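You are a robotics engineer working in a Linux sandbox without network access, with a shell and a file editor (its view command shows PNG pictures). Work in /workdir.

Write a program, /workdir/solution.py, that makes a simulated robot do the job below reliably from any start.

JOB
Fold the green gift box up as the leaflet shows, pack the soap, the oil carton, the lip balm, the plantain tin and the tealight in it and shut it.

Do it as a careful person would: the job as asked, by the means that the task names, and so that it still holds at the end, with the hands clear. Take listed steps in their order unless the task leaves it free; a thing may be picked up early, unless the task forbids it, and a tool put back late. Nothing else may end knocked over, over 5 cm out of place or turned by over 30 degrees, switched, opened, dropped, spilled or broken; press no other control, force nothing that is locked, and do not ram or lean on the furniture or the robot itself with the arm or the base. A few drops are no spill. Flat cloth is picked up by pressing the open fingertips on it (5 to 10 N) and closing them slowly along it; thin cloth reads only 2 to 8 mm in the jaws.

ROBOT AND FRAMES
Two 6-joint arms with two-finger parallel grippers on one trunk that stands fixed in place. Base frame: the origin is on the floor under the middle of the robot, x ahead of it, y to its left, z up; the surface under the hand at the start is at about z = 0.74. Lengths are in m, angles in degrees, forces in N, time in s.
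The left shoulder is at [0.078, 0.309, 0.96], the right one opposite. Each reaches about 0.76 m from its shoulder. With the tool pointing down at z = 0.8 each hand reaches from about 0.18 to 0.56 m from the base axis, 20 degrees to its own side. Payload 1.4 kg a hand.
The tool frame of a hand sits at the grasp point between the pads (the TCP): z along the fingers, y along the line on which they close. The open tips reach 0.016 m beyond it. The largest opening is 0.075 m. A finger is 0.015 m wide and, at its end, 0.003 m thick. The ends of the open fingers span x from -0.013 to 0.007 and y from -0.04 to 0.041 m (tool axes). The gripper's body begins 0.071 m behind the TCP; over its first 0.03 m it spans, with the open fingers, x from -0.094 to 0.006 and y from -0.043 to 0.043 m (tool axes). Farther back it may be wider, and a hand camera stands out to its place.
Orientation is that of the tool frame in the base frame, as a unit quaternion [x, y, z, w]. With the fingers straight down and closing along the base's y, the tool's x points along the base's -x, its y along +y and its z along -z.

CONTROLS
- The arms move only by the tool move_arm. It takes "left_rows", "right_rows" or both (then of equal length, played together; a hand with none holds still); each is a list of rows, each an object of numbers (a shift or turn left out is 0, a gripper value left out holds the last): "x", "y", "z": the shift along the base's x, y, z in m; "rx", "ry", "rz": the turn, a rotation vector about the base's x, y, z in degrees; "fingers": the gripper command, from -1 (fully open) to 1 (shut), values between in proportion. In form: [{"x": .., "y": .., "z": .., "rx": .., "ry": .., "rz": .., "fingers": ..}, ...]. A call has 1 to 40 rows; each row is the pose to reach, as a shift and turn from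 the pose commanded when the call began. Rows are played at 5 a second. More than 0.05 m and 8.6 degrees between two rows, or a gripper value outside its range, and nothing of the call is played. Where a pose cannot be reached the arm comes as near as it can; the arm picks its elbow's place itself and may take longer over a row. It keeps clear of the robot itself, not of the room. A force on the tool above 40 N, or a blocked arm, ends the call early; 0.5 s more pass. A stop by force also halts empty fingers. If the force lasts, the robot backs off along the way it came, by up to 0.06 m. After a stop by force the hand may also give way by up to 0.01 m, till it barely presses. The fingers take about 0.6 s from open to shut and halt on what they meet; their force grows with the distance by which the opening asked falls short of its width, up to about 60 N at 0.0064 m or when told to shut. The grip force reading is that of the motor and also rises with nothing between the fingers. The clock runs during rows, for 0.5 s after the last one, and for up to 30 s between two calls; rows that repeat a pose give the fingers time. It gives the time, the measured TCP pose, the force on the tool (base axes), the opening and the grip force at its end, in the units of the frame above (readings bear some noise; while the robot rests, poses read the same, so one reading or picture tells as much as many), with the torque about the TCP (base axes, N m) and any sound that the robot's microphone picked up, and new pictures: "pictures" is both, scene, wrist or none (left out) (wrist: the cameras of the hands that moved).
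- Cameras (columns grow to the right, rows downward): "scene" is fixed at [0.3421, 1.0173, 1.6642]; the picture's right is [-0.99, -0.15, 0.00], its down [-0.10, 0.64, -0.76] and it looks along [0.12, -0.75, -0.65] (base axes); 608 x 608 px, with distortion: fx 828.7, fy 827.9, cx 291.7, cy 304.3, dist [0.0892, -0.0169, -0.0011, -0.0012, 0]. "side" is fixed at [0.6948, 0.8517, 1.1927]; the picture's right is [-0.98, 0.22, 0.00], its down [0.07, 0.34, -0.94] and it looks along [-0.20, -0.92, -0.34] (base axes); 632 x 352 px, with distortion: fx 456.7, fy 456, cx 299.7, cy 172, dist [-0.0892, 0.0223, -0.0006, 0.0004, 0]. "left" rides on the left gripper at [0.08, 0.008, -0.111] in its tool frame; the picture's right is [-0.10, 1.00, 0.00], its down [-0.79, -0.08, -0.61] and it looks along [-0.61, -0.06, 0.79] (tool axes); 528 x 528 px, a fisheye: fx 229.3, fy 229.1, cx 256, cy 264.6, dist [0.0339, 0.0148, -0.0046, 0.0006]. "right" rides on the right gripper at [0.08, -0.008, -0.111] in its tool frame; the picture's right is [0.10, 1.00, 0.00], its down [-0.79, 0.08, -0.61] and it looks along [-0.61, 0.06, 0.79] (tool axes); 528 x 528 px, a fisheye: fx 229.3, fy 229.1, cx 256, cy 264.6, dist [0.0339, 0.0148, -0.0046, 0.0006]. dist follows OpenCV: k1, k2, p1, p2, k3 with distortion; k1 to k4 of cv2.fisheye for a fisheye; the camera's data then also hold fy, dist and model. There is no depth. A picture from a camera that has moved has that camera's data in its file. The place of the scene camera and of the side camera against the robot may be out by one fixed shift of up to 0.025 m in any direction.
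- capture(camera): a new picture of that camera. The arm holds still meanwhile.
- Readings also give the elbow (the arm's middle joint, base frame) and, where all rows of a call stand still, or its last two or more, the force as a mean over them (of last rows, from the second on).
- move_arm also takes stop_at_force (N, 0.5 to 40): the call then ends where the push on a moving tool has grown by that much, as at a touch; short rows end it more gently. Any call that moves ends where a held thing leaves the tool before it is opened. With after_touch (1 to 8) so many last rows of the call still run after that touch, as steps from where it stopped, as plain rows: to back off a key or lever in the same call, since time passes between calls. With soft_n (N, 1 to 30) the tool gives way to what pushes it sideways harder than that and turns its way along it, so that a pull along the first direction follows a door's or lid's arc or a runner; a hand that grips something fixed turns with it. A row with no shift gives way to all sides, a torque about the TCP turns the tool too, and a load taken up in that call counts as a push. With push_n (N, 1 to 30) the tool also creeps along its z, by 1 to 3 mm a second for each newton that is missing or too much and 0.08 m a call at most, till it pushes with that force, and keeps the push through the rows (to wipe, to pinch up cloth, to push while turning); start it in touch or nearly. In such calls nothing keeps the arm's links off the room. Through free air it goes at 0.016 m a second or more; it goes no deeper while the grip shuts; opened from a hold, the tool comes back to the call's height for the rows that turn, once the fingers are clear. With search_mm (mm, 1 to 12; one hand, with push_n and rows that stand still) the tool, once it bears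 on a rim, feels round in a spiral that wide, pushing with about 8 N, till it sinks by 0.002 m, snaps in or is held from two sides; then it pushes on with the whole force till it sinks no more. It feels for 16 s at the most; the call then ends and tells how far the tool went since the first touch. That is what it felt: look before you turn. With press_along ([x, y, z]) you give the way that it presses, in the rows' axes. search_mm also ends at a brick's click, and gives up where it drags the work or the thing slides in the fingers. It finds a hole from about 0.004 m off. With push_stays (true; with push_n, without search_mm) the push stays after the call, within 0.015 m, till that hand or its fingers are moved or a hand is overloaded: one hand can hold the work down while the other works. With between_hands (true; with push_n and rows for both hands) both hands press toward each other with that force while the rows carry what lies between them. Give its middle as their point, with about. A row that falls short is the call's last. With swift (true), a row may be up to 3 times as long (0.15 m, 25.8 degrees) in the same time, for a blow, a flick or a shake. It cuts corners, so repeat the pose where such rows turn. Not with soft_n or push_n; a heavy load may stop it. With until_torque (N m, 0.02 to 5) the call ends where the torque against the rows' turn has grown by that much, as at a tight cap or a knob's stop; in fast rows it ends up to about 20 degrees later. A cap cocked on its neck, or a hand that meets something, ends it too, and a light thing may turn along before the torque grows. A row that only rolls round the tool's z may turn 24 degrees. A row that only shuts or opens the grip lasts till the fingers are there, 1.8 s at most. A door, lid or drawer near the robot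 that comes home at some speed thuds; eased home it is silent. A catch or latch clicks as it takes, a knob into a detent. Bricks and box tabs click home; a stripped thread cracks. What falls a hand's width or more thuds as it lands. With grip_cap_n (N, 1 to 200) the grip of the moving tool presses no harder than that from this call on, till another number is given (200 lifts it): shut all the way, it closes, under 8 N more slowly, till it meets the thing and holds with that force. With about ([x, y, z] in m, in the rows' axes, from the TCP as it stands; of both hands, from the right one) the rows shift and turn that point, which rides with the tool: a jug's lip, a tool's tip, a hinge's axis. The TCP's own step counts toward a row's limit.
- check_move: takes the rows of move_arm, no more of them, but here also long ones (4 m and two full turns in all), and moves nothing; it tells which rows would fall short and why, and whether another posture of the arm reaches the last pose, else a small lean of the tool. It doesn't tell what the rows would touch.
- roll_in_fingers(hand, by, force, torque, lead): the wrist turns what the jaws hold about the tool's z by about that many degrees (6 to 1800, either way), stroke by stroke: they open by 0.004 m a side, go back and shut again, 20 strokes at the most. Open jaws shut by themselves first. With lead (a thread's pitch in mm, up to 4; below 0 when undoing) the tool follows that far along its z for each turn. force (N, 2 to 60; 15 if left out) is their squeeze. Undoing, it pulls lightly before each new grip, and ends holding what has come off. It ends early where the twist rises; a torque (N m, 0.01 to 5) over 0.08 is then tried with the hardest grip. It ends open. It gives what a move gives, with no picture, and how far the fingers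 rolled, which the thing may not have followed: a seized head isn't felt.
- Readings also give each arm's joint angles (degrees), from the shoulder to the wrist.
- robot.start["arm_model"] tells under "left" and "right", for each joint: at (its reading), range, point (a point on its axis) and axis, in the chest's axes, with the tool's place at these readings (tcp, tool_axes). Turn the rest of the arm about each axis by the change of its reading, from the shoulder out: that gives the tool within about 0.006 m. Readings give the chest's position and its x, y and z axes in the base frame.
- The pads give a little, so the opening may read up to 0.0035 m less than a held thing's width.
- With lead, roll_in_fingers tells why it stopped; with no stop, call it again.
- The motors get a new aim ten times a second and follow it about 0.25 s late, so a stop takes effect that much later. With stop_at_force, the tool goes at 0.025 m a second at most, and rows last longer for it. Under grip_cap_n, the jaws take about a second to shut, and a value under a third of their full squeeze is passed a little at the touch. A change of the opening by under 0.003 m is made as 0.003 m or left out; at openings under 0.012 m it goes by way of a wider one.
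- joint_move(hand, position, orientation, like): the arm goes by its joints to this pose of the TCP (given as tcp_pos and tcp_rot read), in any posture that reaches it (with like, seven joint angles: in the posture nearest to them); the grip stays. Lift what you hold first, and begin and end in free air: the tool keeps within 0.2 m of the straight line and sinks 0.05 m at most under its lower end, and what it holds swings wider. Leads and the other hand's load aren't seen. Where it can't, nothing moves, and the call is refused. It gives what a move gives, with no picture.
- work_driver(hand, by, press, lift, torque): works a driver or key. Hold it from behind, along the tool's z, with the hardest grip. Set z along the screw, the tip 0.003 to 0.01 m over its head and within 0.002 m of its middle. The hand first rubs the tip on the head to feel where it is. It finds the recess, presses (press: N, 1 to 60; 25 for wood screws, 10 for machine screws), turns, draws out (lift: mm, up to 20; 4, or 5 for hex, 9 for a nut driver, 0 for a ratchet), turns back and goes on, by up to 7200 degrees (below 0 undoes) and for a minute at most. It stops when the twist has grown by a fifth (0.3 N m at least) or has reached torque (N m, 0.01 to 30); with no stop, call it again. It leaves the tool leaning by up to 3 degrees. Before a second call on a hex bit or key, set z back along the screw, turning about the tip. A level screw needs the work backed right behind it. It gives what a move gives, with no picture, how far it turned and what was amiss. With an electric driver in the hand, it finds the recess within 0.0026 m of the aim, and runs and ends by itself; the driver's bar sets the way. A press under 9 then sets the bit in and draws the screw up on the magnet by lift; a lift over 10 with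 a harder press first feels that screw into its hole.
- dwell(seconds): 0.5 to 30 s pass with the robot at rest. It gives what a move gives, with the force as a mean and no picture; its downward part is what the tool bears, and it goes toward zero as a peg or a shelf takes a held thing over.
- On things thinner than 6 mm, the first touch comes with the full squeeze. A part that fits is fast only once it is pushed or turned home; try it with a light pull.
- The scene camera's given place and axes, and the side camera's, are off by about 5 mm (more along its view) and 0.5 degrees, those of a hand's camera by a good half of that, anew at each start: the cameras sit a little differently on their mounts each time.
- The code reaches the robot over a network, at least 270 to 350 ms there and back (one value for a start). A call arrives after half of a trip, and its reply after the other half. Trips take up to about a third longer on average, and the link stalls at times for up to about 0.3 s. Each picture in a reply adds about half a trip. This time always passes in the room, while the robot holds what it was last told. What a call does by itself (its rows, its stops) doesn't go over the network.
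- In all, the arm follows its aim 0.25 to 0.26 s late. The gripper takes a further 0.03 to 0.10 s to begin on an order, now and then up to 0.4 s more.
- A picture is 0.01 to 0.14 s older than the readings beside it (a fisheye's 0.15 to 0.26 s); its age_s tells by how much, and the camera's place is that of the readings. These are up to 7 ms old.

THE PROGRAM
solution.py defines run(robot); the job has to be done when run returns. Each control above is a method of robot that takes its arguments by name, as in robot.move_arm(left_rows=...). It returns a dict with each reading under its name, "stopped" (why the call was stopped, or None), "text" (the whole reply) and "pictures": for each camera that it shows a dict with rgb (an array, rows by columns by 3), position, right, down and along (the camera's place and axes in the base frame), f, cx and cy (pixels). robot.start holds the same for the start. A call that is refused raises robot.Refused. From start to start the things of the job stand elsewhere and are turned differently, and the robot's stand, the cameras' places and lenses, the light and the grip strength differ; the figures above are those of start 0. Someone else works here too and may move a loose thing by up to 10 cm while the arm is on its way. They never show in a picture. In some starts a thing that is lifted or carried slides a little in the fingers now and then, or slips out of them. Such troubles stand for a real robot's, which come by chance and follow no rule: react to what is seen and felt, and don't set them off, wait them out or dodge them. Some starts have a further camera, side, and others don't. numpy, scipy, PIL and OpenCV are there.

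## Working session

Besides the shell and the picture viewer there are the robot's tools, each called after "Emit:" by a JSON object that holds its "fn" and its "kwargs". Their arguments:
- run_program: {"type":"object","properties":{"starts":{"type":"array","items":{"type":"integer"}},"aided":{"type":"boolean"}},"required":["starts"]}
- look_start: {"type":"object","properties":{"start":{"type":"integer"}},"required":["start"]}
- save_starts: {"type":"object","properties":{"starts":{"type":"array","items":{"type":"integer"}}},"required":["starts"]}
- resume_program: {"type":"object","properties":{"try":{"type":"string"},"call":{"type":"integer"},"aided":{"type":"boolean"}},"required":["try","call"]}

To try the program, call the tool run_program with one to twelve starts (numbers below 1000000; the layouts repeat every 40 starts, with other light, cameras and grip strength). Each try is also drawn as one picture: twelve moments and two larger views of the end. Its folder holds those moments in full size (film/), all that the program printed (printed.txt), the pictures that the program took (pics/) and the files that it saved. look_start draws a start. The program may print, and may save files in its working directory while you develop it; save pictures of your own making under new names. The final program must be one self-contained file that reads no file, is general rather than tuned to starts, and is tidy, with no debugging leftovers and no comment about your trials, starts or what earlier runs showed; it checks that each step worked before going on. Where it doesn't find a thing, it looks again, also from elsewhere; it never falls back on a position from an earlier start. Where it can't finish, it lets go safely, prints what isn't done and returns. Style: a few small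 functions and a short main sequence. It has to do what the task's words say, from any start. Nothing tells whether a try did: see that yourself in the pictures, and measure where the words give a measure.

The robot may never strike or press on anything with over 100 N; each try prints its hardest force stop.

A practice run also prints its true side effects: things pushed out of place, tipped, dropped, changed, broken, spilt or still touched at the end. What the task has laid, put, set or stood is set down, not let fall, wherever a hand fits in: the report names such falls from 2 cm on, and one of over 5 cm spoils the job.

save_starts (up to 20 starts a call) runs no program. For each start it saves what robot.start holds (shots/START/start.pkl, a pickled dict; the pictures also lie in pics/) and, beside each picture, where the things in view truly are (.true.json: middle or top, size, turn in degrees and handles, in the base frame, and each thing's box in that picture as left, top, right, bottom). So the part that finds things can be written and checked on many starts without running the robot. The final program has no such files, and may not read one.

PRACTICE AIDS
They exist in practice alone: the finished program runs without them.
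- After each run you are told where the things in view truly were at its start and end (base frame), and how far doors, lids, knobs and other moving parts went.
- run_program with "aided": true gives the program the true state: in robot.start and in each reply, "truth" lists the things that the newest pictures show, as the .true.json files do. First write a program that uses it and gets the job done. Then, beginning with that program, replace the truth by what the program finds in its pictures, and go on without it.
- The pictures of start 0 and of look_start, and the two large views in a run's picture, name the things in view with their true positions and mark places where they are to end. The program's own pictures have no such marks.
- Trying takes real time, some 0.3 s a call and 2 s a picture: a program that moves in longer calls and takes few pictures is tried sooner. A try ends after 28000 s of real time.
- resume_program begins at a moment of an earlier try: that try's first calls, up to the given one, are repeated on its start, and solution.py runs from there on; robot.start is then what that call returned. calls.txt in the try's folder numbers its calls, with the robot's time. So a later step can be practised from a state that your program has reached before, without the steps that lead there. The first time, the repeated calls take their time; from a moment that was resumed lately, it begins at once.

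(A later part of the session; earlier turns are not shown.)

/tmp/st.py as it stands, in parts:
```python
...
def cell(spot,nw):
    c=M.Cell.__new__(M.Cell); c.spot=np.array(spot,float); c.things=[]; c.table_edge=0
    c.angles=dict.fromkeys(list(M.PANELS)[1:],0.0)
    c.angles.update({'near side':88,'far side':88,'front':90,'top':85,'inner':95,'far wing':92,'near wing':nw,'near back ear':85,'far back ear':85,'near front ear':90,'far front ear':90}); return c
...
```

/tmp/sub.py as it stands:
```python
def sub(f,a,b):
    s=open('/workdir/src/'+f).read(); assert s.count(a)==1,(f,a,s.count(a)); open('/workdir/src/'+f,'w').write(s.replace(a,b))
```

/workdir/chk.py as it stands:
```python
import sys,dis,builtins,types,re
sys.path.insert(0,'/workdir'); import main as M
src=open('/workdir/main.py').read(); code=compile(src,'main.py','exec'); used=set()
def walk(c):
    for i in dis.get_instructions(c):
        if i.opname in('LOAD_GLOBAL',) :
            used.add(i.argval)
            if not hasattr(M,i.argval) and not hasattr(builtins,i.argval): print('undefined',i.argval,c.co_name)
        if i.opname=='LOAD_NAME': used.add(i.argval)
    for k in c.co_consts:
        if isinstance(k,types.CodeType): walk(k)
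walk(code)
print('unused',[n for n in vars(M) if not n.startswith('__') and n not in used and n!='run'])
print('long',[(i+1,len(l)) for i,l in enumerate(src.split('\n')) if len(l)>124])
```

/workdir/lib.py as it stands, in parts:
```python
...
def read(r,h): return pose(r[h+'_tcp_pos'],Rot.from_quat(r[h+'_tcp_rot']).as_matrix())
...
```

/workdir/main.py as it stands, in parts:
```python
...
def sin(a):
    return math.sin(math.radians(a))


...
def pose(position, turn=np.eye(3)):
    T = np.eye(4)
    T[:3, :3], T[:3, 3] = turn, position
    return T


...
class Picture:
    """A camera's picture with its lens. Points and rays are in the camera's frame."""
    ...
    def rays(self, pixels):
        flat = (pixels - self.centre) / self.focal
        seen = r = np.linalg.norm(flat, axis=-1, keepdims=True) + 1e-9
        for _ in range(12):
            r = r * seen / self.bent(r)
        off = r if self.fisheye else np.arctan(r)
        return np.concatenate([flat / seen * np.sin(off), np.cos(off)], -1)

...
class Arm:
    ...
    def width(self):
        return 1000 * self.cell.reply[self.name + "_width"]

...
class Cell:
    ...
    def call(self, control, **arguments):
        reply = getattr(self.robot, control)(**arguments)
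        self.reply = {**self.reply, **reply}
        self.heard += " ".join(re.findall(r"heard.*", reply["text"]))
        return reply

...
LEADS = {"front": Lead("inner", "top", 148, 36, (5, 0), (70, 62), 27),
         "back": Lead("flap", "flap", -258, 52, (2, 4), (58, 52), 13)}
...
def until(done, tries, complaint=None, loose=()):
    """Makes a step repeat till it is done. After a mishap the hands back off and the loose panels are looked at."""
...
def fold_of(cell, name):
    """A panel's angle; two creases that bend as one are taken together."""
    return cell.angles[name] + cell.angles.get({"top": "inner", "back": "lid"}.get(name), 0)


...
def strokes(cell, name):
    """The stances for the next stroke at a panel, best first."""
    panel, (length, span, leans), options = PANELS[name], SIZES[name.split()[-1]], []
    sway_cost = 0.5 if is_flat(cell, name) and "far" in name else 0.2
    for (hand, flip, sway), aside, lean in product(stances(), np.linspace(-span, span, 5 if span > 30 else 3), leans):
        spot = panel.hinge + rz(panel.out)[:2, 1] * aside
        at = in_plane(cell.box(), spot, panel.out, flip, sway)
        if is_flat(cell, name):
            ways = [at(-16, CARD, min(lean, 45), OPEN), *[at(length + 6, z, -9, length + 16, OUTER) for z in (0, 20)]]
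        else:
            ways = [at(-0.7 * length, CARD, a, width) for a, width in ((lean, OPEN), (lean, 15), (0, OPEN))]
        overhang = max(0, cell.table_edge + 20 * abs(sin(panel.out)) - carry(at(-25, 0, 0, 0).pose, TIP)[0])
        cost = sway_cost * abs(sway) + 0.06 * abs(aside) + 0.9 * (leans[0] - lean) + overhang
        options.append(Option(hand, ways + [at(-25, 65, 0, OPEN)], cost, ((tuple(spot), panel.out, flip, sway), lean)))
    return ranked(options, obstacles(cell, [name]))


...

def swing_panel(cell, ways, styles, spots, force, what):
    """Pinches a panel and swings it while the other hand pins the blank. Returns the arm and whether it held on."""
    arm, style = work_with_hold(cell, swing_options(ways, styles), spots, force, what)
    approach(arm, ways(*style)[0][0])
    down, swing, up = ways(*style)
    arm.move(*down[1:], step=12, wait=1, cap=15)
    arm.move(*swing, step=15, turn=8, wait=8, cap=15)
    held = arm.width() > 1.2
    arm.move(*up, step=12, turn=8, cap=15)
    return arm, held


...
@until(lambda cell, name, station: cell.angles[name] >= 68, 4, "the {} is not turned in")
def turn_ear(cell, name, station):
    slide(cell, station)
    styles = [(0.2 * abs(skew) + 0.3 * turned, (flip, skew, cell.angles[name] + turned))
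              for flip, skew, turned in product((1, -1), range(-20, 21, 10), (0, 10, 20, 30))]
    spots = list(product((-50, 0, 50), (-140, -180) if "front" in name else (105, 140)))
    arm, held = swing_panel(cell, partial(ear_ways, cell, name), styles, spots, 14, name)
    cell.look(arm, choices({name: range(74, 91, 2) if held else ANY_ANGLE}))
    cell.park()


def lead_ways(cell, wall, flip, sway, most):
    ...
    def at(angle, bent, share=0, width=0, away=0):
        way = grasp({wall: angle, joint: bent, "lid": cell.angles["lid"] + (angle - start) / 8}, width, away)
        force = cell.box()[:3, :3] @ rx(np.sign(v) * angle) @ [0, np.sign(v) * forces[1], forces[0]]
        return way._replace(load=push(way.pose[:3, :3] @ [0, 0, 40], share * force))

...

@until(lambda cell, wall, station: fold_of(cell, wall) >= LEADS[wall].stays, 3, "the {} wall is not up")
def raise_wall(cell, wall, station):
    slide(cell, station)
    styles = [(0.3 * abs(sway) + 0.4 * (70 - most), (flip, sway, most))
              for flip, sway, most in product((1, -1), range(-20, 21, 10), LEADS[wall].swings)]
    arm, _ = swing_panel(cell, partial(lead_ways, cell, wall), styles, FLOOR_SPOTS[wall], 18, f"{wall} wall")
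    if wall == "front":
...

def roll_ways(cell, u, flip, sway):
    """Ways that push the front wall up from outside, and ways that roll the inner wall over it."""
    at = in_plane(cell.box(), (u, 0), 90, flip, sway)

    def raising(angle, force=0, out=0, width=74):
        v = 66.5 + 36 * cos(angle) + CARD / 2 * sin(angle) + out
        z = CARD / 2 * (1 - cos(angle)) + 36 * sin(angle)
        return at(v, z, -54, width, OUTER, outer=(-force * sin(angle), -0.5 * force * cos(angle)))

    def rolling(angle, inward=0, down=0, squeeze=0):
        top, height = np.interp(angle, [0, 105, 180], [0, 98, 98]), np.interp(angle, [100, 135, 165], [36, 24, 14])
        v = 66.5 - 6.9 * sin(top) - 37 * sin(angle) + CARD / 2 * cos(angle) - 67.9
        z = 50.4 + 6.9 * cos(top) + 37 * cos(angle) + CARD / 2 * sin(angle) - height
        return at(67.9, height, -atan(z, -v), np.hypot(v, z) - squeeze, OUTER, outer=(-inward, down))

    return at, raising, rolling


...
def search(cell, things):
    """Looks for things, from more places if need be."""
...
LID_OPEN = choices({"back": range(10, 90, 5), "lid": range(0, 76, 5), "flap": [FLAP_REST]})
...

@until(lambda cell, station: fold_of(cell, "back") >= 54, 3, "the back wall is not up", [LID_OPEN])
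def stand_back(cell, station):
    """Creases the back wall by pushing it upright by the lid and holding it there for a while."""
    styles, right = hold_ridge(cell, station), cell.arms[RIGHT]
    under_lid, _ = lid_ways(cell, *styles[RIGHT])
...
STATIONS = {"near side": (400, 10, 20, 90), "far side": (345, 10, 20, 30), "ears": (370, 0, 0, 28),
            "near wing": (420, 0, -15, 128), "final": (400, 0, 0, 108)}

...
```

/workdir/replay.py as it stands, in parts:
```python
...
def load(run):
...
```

View /tmp/a.png

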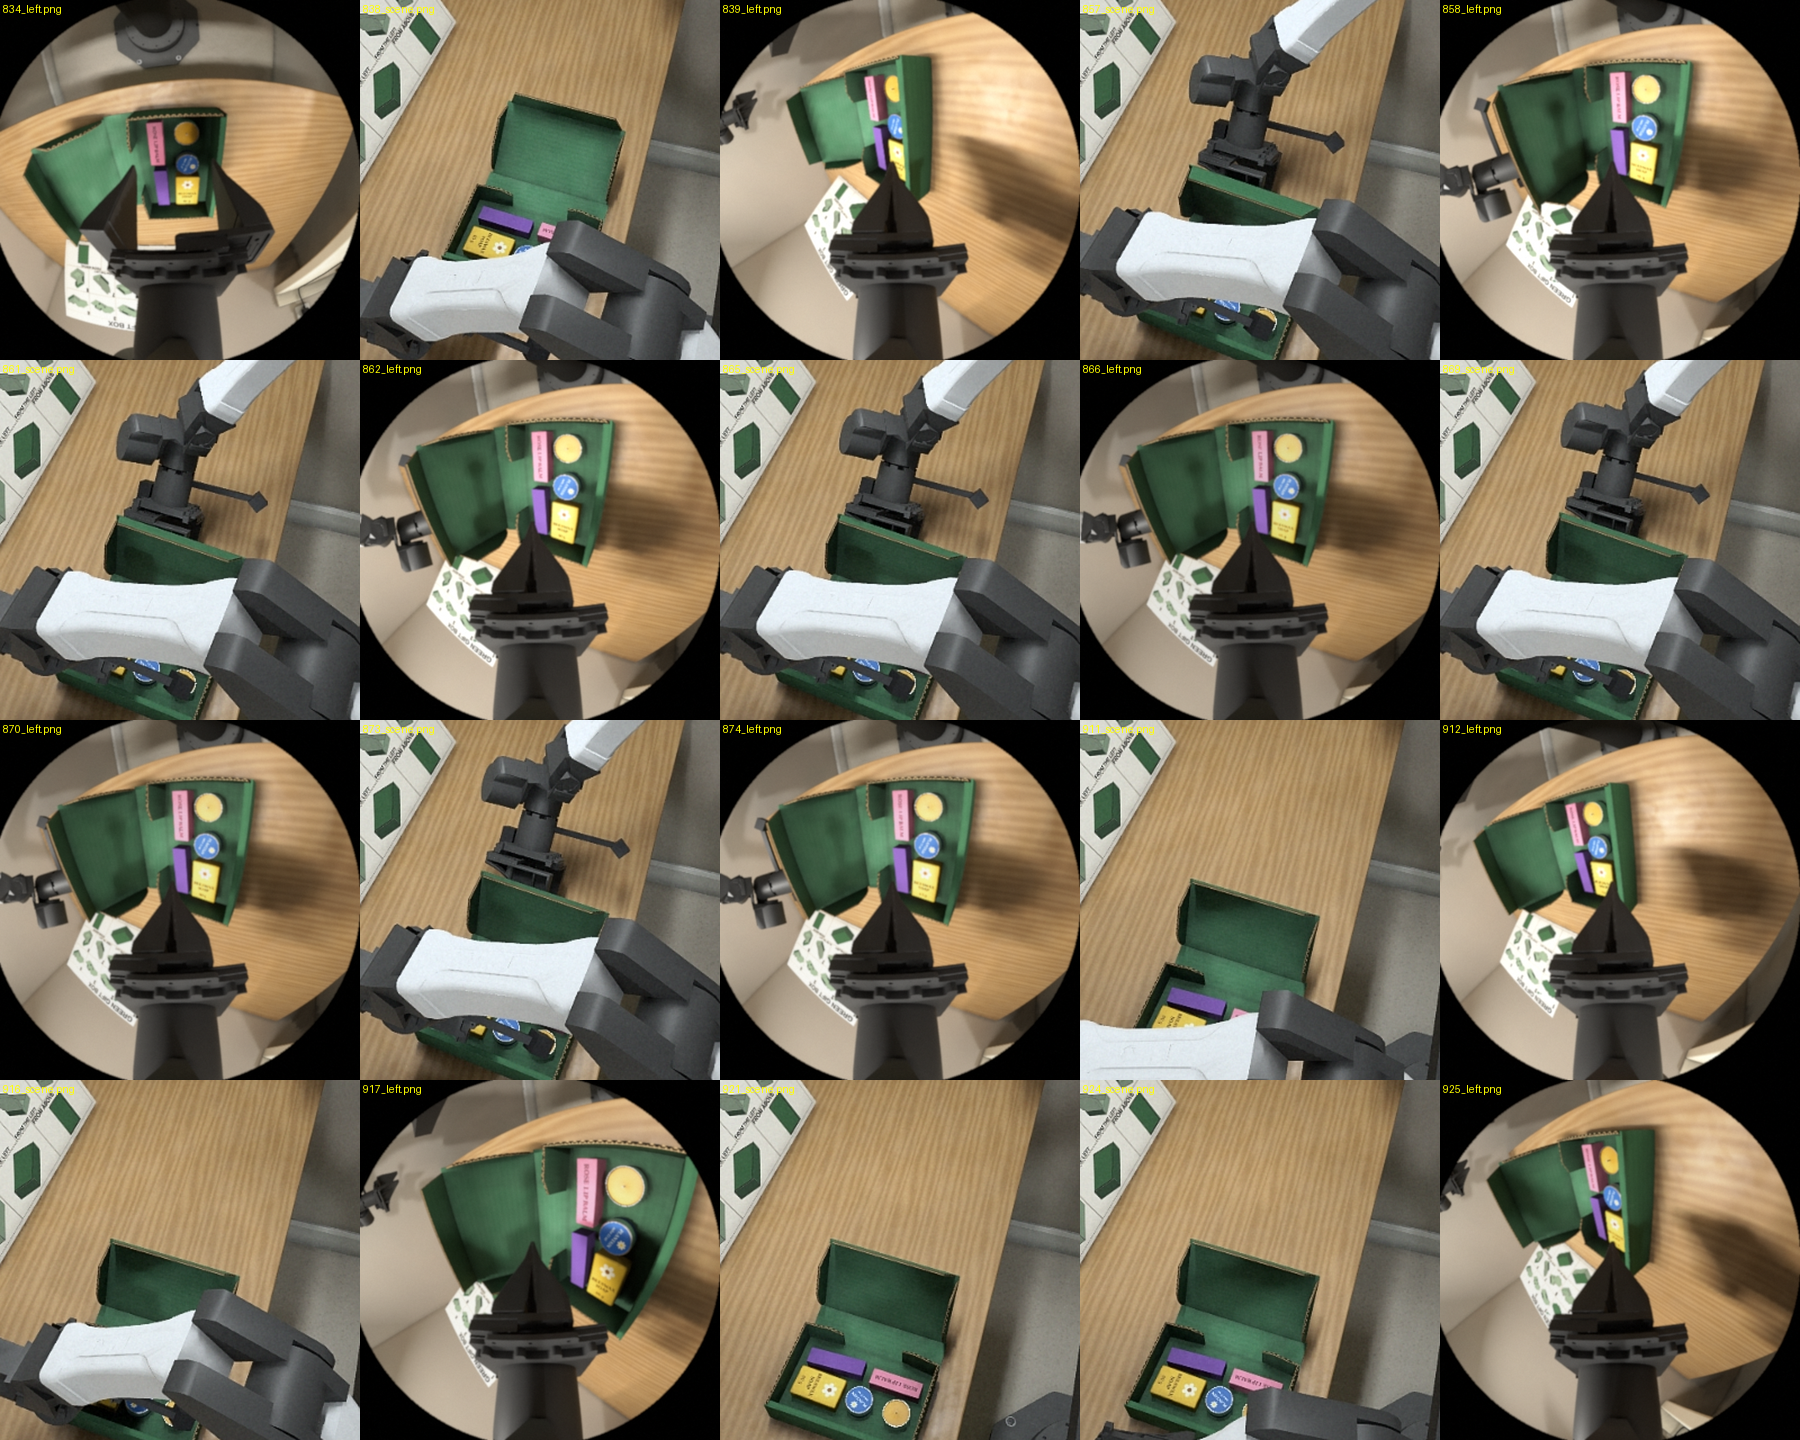

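```bash
cd /workdir; for f in runs/09[128]_*/log.txt runs/08[79]_*/log.txt; do python3 - $f <<'E'
import sys,re
L=open(sys.argv[1]).read().split('\n')
def g(l,k):
    m=re.search(r'\b'+k+r'=(-?\d+)',l); return int(m.group(1)) if m else 0
C=[i for i,l in enumerate(L) if re.match(r'S .*crease flap',l)]; R=[i for i,l in enumerate(L) if re.match(r'S .*raise_wall back',l)]
if C and R:
    c,r=L[C[0]],L[R[0]]
    sw=[l for l in L[C[0]:R[0]] if 'swing_panel' in l and l[0]=='m']
    looks=[l for l in L[C[0]:] if re.match(r'L \d+ (raise_wall|stand_back)',l)]
    bad=' / '.join(' '.join(re.findall(r'(?:back|lid):\S+',l)) for l in looks)
    print(sys.argv[1][5:-8],'ns',g(c,'ns'),'fs',g(c,'fs'),'ears',g(c,'nbe'),g(c,'fbe'),'peak',g(sw[-2],'back'),g(sw[-2],'lid'),re.search(r'e\(.*?\)',sw[-2]).group(0),'rest',g(r,'back'),g(r,'lid'),'|',bad)
E
done | sort -k17 -n | cut -c1-150; grep -n "CARD =" src/1_base.py; sed -n '/^def panel_poses/,/^def /p' src/1_base.py
```

```text
091_start23 ns 90 fs 89 ears 81 80 peak 49 12 e(2 -0 1) rest 19 0 |  / 
089_start60 ns 90 fs 89 ears 81 81 peak 48 13 e(5 -1 0) rest 19 3 |  / back:28/47 lid:39/15
092_start40 ns 89 fs 89 ears 82 81 peak 47 15 e(4 -0 0) rest 18 4 |  / back:51/47
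098_start67 ns 90 fs 89 ears 81 81 peak 48 14 e(3 -0 -0) rest 19 4 | lid:9/4 / lid:21/16
098_start68 ns 89 fs 89 ears 81 80 peak 48 15 e(1 -1 -1) rest 19 5 | back:14/19 lid:12/5 / back:37/47 lid:29/16
087_start28 ns 90 fs 89 ears 81 80 peak 46 16 e(4 -1 1) rest 18 6 |  / back:41/47 lid:21/14
087_start36 ns 90 fs 89 ears 81 80 peak 45 17 e(2 -1 1) rest 18 6 |  / lid:20/16
089_start23 ns 90 fs 89 ears 81 80 peak 46 16 e(2 -1 2) rest 18 6 | back:14/18 lid:11/6 / lid:21/15
089_start62 ns 89 fs 89 ears 81 81 peak 53 16 e(-2 1 -3) rest 21 6 | lid:6/16 / 
089_start79 ns 89 fs 89 ears 80 81 peak 46 17 e(3 -1 0) rest 18 6 | back:14/18 lid:12/6 / 
092_start46 ns 89 fs 89 ears 80 81 peak 46 17 e(1 0 -1) rest 18 6 |  / lid:20/15
092_start67 ns 90 fs 89 ears 81 80 peak 46 17 e(4 -1 1) rest 18 6 | back:14/18 lid:11/6 / back:41/47 lid:24/15
098_start63 ns 89 fs 90 ears 80 81 peak 48 16 e(2 -3 1) rest 19 6 | back:13/19 lid:14/6 / 
087_start30 ns 90 fs 90 ears 81 80 peak 44 19 e(6 0 -0) rest 17 7 |  / back:43/47 lid:20/15
089_start41 ns 89 fs 89 ears 81 81 peak 52 18 e(-4 -1 -2) rest 21 7 | lid:9/18 / back:40/47 lid:25/16
089_start65 ns 89 fs 89 ears 81 80 peak 45 19 e(-0 3 -2) rest 18 7 | back:12/18 lid:15/7 / lid:21/16
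091_start58 ns 90 fs 89 ears 82 80 peak 43 19 e(3 1 -1) rest 17 7 |  / back:40/46 lid:20/14
091_start78 ns 89 fs 89 ears 81 81 peak 51 18 e(-3 1 -3) rest 20 7 | lid:11/18 / back:40/47 lid:25/16
092_start59 ns 89 fs 89 ears 81 80 peak 45 18 e(2 1 -0) rest 17 7 | lid:13/7 / lid:21/16
092_start61 ns 90 fs 89 ears 81 80 peak 45 18 e(2 -2 -2) rest 17 7 | lid:12/7 / lid:21/16
092_start66 ns 89 fs 89 ears 81 80 peak 53 18 e(-4 -0 -4) rest 21 7 | back:18/22 lid:13/18 / lid:21/15
092_start71 ns 89 fs 89 ears 82 80 peak 44 18 e(1 -1 0) rest 17 7 |  / back:36/47 lid:28/15
098_start107 ns 89 fs 89 ears 81 80 peak 44 19 e(3 -1 1) rest 16 7 | lid:9/19 / lid:21/15
098_start40 ns 89 fs 89 ears 80 80 peak 43 20 e(-3 1 -1) rest 17 7 | lid:12/7 / back:51/46
098_start52 ns 89 fs 89 ears 80 80 peak 46 18 e(1 -1 0) rest 18 7 | back:13/18 lid:15/7 / lid:21/16
089_start17 ns 89 fs 89 ears 81 80 peak 42 21 e(4 -1 -0) rest 16 8 | lid:12/8 / 
089_start69 ns 89 fs 90 ears 80 80 peak 45 19 e(3 -0 -1) rest 18 8 | back:22/18 lid:1/8 / back:43/47 lid:20/15
089_start72 ns 89 fs 89 ears 80 80 peak 44 19 e(0 -1 -0) rest 17 8 | back:22/17 lid:2/8 / 
091_start51 ns 89 fs 89 ears 81 80 peak 44 19 e(3 0 0) rest 17 8 |  / back:32/47 lid:28/16
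091_start54 ns 90 fs 89 ears 82 80 peak 52 18 e(-4 -1 -3) rest 21 8 | lid:7/18 / 
091_start74 ns 89 fs 89 ears 80 80 peak 42 21 e(3 -0 1) rest 16 8 | back:12/16 lid:15/8 / lid:20/15
092_start43 ns 89 fs 89 ears 81 80 peak 43 19 e(4 0 -1) rest 17 8 |  / back:28/46 lid:39/15
092_start77 ns 90 fs 89 ears 81 80 peak 42 21 e(1 1 -2) rest 16 8 |  / lid:17/13
089_start50 ns 89 fs 89 ears 80 80 peak 42 22 e(2 -1 0) rest 16 9 | back:11/16 lid:17/9 / back:36/47 lid:36/15
091_start42 ns 90 fs 89 ears 80 80 peak 43 21 e(3 -0 1) rest 16 9 | lid:12/9 / lid:20/14
091_start47 ns 89 fs 89 ears 81 80 peak 49 22 e(-4 -0 -3) rest 19 9 | lid:6/22 / 
092_start56 ns 89 fs 89 ears 81 80 peak 41 22 e(1 0 0) rest 16 9 | back:11/16 lid:16/9 / back:40/46 lid:24/14
098_start80 ns 89 fs 89 ears 80 80 peak 43 22 e(-1 0 0) rest 17 9 | back:12/17 lid:16/9 / lid:21/15
091_start75 ns 89 fs 89 ears 82 80 peak 48 23 e(-5 0 -3) rest 19 10 | lid:7/23 / back:28/46 lid:32/15
092_start53 ns 89 fs 89 ears 80 80 peak 42 23 e(-2 -0 0) rest 16 10 |  / lid:20/16
098_start70 ns 89 fs 89 ears 80 80 peak 43 23 e(3 -2 1) rest 17 10 | back:22/17 lid:1/10 / lid:20/16
087_start17 ns 90 fs 89 ears 81 80 peak 38 26 e(2 -0 2) rest 14 12 |  / back:51/46 lid:8/13
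089_start9 ns 89 fs 89 ears 80 80 peak 46 28 e(-5 -2 -4) rest 17 13 | lid:11/28 / 
091_start44 ns 89 fs 89 ears 80 80 peak 38 28 e(0 -1 -0) rest 14 13 | back:19/14 lid:6/13 / 
098_start57 ns 89 fs 89 ears 82 79 peak 37 28 e(2 -4 1) rest 13 14 | back:5/13 lid:24/28 / back:40/46 lid:24/15
092_start48 ns 89 fs 89 ears 80 80 peak 42 32 e(-4 -0 -0) rest 15 16 | lid:18/32 / back:52/46 lid:14/17
152:CARD = 2.8
def panel_poses(angles):
    """Where the panels are in the box's frame, as moves from their places in the flat blank."""
    poses = [np.eye(4)]
    for name, panel in list(PANELS.items())[1:]:
        poses.append(poses[INDEX[panel.parent]] @ bend(name, angles.get(name, 0)))
    return np.array(poses)


def with_children(names):
```

```bash
cd /workdir; for f in runs/08[4-9]_*/log.txt runs/09[0128]_*/log.txt; do d=$(dirname $f); echo "$(basename $d) $(grep '^wall' $f) $(tail -1 $d/calls.txt | cut -d' ' -f1,2)"; done | awk '{split($1,a,"_"); n[a[1]]++; if($3>w[a[1]]){w[a[1]]=$3; s[a[1]]=$5; c[a[1]]=$4}} END{for(k in n) print k,n[k],"starts wall",w[k],"sim",s[k],"calls",c[k]}' | sort; for d in runs/106_*; do echo "$(basename $d) $(tail -1 $d/calls.txt | cut -d' ' -f1,2) $(stat -c %y $d/printed.txt | cut -c12-19) $(stat -c %y $d/solution.py | cut -c12-19) $(stat -c %y $d/pics/000_scene.png | cut -c12-19)"; done; for f in runs/098*/log.txt; do echo "$(grep '^wall' $f) $(tail -1 $(dirname $f)/calls.txt)"; done
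```

```text
084 1 starts wall 323 sim 1694.2 calls 783
085 1 starts wall 382 sim 1715.6 calls 787
086 1 starts wall 556 sim 1967.0 calls 926
087 6 starts wall 3246 sim 3301.1 calls 1489
088 12 starts wall 712 sim 468.3 calls 190
089 12 starts wall 4074 sim 3635.5 calls 1673
091 12 starts wall 3633 sim 2591.8 calls 1240
092 12 starts wall 3538 sim 3122.8 calls 1360
098 10 starts wall 3763 sim 4226.7 calls 1945
106_start201 829 1858.1 01:53:25 01:08:39 00:00:00
106_start204 993 2196.5 01:58:12 01:08:42 00:00:00
106_start207 884 2002.8 01:53:34 01:08:39 00:00:00
106_start211 809 1749.7 01:48:54 01:08:08 00:00:00
106_start214 988 2175.3 01:58:39 01:08:41 00:00:00
106_start215 627 1519.3 01:45:40 01:07:37 00:00:00
106_start220 922 2009.0 01:53:28 01:08:06 00:00:00
106_start224 836 1832.1 01:50:11 01:08:04 00:00:00
106_start229 875 1992.3 01:52:58 01:08:07 00:00:00
106_start233 710 1588.6 01:46:09 01:07:39 00:00:00
106_start235 777 1766.7 01:48:33 01:07:38 00:00:00
106_start238 857 1936.1 01:51:43 01:07:37 00:00:00
wall 1949 901 1944.2 s dwell
wall 2006 941 2071.8 s dwell
wall 1056 473 999.0 s capture
wall 1749 839 1730.1 s dwell
wall 3763 1945 4226.7 s dwell
wall 2302 1116 2388.2 s dwell
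wall 1856 837 1854.8 s dwell
wall 1786 840 1813.0 s dwell
wall 1954 933 1978.9 s dwell
wall 1866 880 1910.2 s dwell
```

```bash
cd /workdir; python3 - <<'E'
import sys,json,cv2; sys.path.insert(0,'/workdir')
import main as M, numpy as np
np.set_printoptions(precision=0,suppress=True)
d=json.load(open('runs/106_start215/pics/629_scene.json')); p=M.Picture({**d,'rgb':cv2.imread('runs/106_start215/pics/629_scene.png')[...,::-1]})
def bp(mx,my):
    r=p.pose[:3,:3]@p.rays(np.array([230+.75*mx,170+.75*my])); return p.pose[:3,3]+r*(740-p.pose[2,3])/r[2]
print('edge',bp(278,0),bp(220,395))
for n,a,b in (('586',(193,310),(45,246)),('596',(222,317),(60,264)),('614',(230,318),(68,266))):
    A,B=bp(*a),bp(*b); u=(B-A)/np.linalg.norm(B-A); v=np.array([-u[1],u[0],0]); print(n,(A+B)/2-68*v,np.degrees(np.arctan2(u[1],u[0])),np.linalg.norm(B-A))
E
cat runs/106_start215/pics/000_scene.json | head -c 200; ls shots/15/pics; python3 -c "
import json; [print(t['name'],t['centre']) for t in json.load(open('/workdir/shots/15/pics/000_scene.true.json'))[:30] if 'gift' not in t['name'] or t['name']=='green gift box']" 2>&1 | tail -8
```

```text
edge [ 358. -570.  740.] [351. 186. 740.]
586 [479.  -9. 740.] -14.499221388543324 204.31308090336137
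596 [456.   2. 740.] -8.111506707383466 208.7126864197641
614 [447.   2. 740.] -7.736488635885928 207.34057569660334
{"position": [0.3828, 0.691, 1.6083], "right": [-0.9706, -0.2405, 0.0], "down": [-0.1761, 0.7106, -0.6812], "along": [0.1638, -0.6612, -0.7321], "f": 651.2, "cx": 291.7, "cy": 304.3, "fy": 650.5, "dis000_left.json
000_left.png
000_left.true.json
000_right.json
000_right.png
000_right.true.json
000_scene.json
000_scene.png
000_scene.true.json
000_side.json
000_side.png
000_side.true.json
Traceback (most recent call last):
  File "<string>", line 2, in <module>
    import json; [print(t['name'],t['centre']) for t in json.load(open('/workdir/shots/15/pics/000_scene.true.json'))[:30] if 'gift' not in t['name'] or t['name']=='green gift box']
                                                        ~~~~~~~~~~~~~~~~~~~~~~~~~~~~~~~~~~~~~~~~~~~~~~~~~~~~~~~~~~~~~^^^^^
KeyError: slice(None, 30, None)
```

```bash
cd /workdir; cat runs/09[128]_*/log.txt runs/08[79]_*/log.txt | grep -E '^L [0-9]+ turn_ear' | grep -oE '[nf]be:[-0-9]+/[0-9]+' | sort | uniq -c | sort -k1 -n -r | awk '{printf "%s×%s ",$1,$2}'; echo; cat runs/09[128]_*/log.txt runs/08[79]_*/log.txt | grep -E '^m .*swing_panel' | grep -oE '[nf]be=1[0-9][0-9]' | cut -d= -f2| sort -n | uniq -c | awk '{printf "%s×%s ",$1,$2}'
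python3 - <<'E'
exec(open('/tmp/sub.py').read())
sub('5_fold.py','''def swing_panel(cell, ways, styles, spots, force, what):
    """Pinches a panel and swings it while the other hand pins the blank. Returns the arm and whether it held on."""''','''def swing_panel(cell, ways, styles, spots, force, what, stay=0):
    """Pinches a panel, swings it and keeps it there for stay seconds more, while the other hand pins the blank.

    Returns the arm and whether it held on.
    """''')
sub('5_fold.py','''    held = arm.width() > 1.2
''','''    if stay:
        cell.call("dwell", seconds=stay)
    held = arm.width() > 1.2
''')
sub('5_fold.py','''def turn_ear(cell, name, station):
    slide''','''def turn_ear(cell, name, station):
    """Turns an ear in. A back ear is held till it stays square, so that it cannot wedge the back wall down."""
    slide''')
sub('5_fold.py','styles, spots, 14, name)','styles, spots, 14, name, 8 * ("back" in name))')
sub('5_fold.py','''overhang = max(0, cell.table_edge + 20 * abs(sin(panel.out)) - carry''','''overhang = max(0, cell.table_edge + 20 * ("side" not in name) - carry''')
sub('5_fold.py','''        way = grasp({wall: angle, joint: bent, "lid": cell.angles["lid"] + (angle - start) / 8}, width, away)
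''','''        lid = np.interp(angle, [start, most], [cell.angles["lid"], most / 8])
        way = grasp({wall: angle, joint: bent, "lid": lid}, width, away)
''')
sub('5_fold.py','''@until(lambda cell, wall, station: fold_of(cell, wall) >= LEADS[wall].stays, 3, "the {} wall is not up")
def raise_wall(cell, wall, station):
    slide''','''def lead_wall(cell, wall, station):
    slide''')
sub('5_fold.py','''def roll_ways(cell''','''@until(lambda cell, wall, station: fold_of(cell, wall) >= LEADS[wall].stays, 3, "the {} wall is not up")
def raise_wall(cell, wall, station):
    lead_wall(cell, wall, station)


def roll_ways(cell''')
sub('7_main.py','''@until(lambda cell, station: fold_of(cell, "back") >= 54, 3, "the back wall is not up", [LID_OPEN])
def stand_back(cell, station):
    """Creases the back wall by pushing it upright by the lid and holding it there for a while."""
''','''def lid_bent_instead(cell):
    return cell.angles["back"] < 22 and cell.angles["lid"] > 28


@until(lambda cell, station: fold_of(cell, "back") >= 54 and not lid_bent_instead(cell), 4, "the back wall is not up",
       [LID_OPEN])
def stand_back(cell, station):
    """Creases the back wall by pushing it upright by the lid and holding it there for a while."""
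    if lid_bent_instead(cell):
        lead_wall(cell, "back", station)
''')
sub('7_main.py','(420, 0, -15, 128)','(420, 0, -15, 165)')
E
python3 build.py; python3 chk.py; diff old/final1.py main.py | grep -c '^[<>]'
```

```text
14×fbe:88/82 11×fbe:90/82 6×nbe:88/82 6×fbe:86/82 4×nbe:86/82 4×fbe:85/82 3×fbe:89/82 2×fbe:90/81 1×nbe:87/83 1×nbe:5/1 1×fbe:88/81 1×fbe:86/81 1×fbe:85/81 
4×148 71×149 25×150 unused []
long []
36
```

```bash
cd /workdir; cp main.py solution.py; cp main.py old/final2.py; python3 -c "import ast;ast.parse(open('solution.py').read())"; grep -n "lead_wall\|stay\b" solution.py
```

```text
933:# across and along the wall, how far to swing, and how far the wall has to stay up.
1154:def swing_panel(cell, ways, styles, spots, force, what, stay=0):
1155:    """Pinches a panel, swings it and keeps it there for stay seconds more, while the other hand pins the blank.
1164:    if stay:
1165:        cell.call("dwell", seconds=stay)
1217:def lead_wall(cell, wall, station):
1231:    lead_wall(cell, wall, station)
1601:        lead_wall(cell, "back", station)
```

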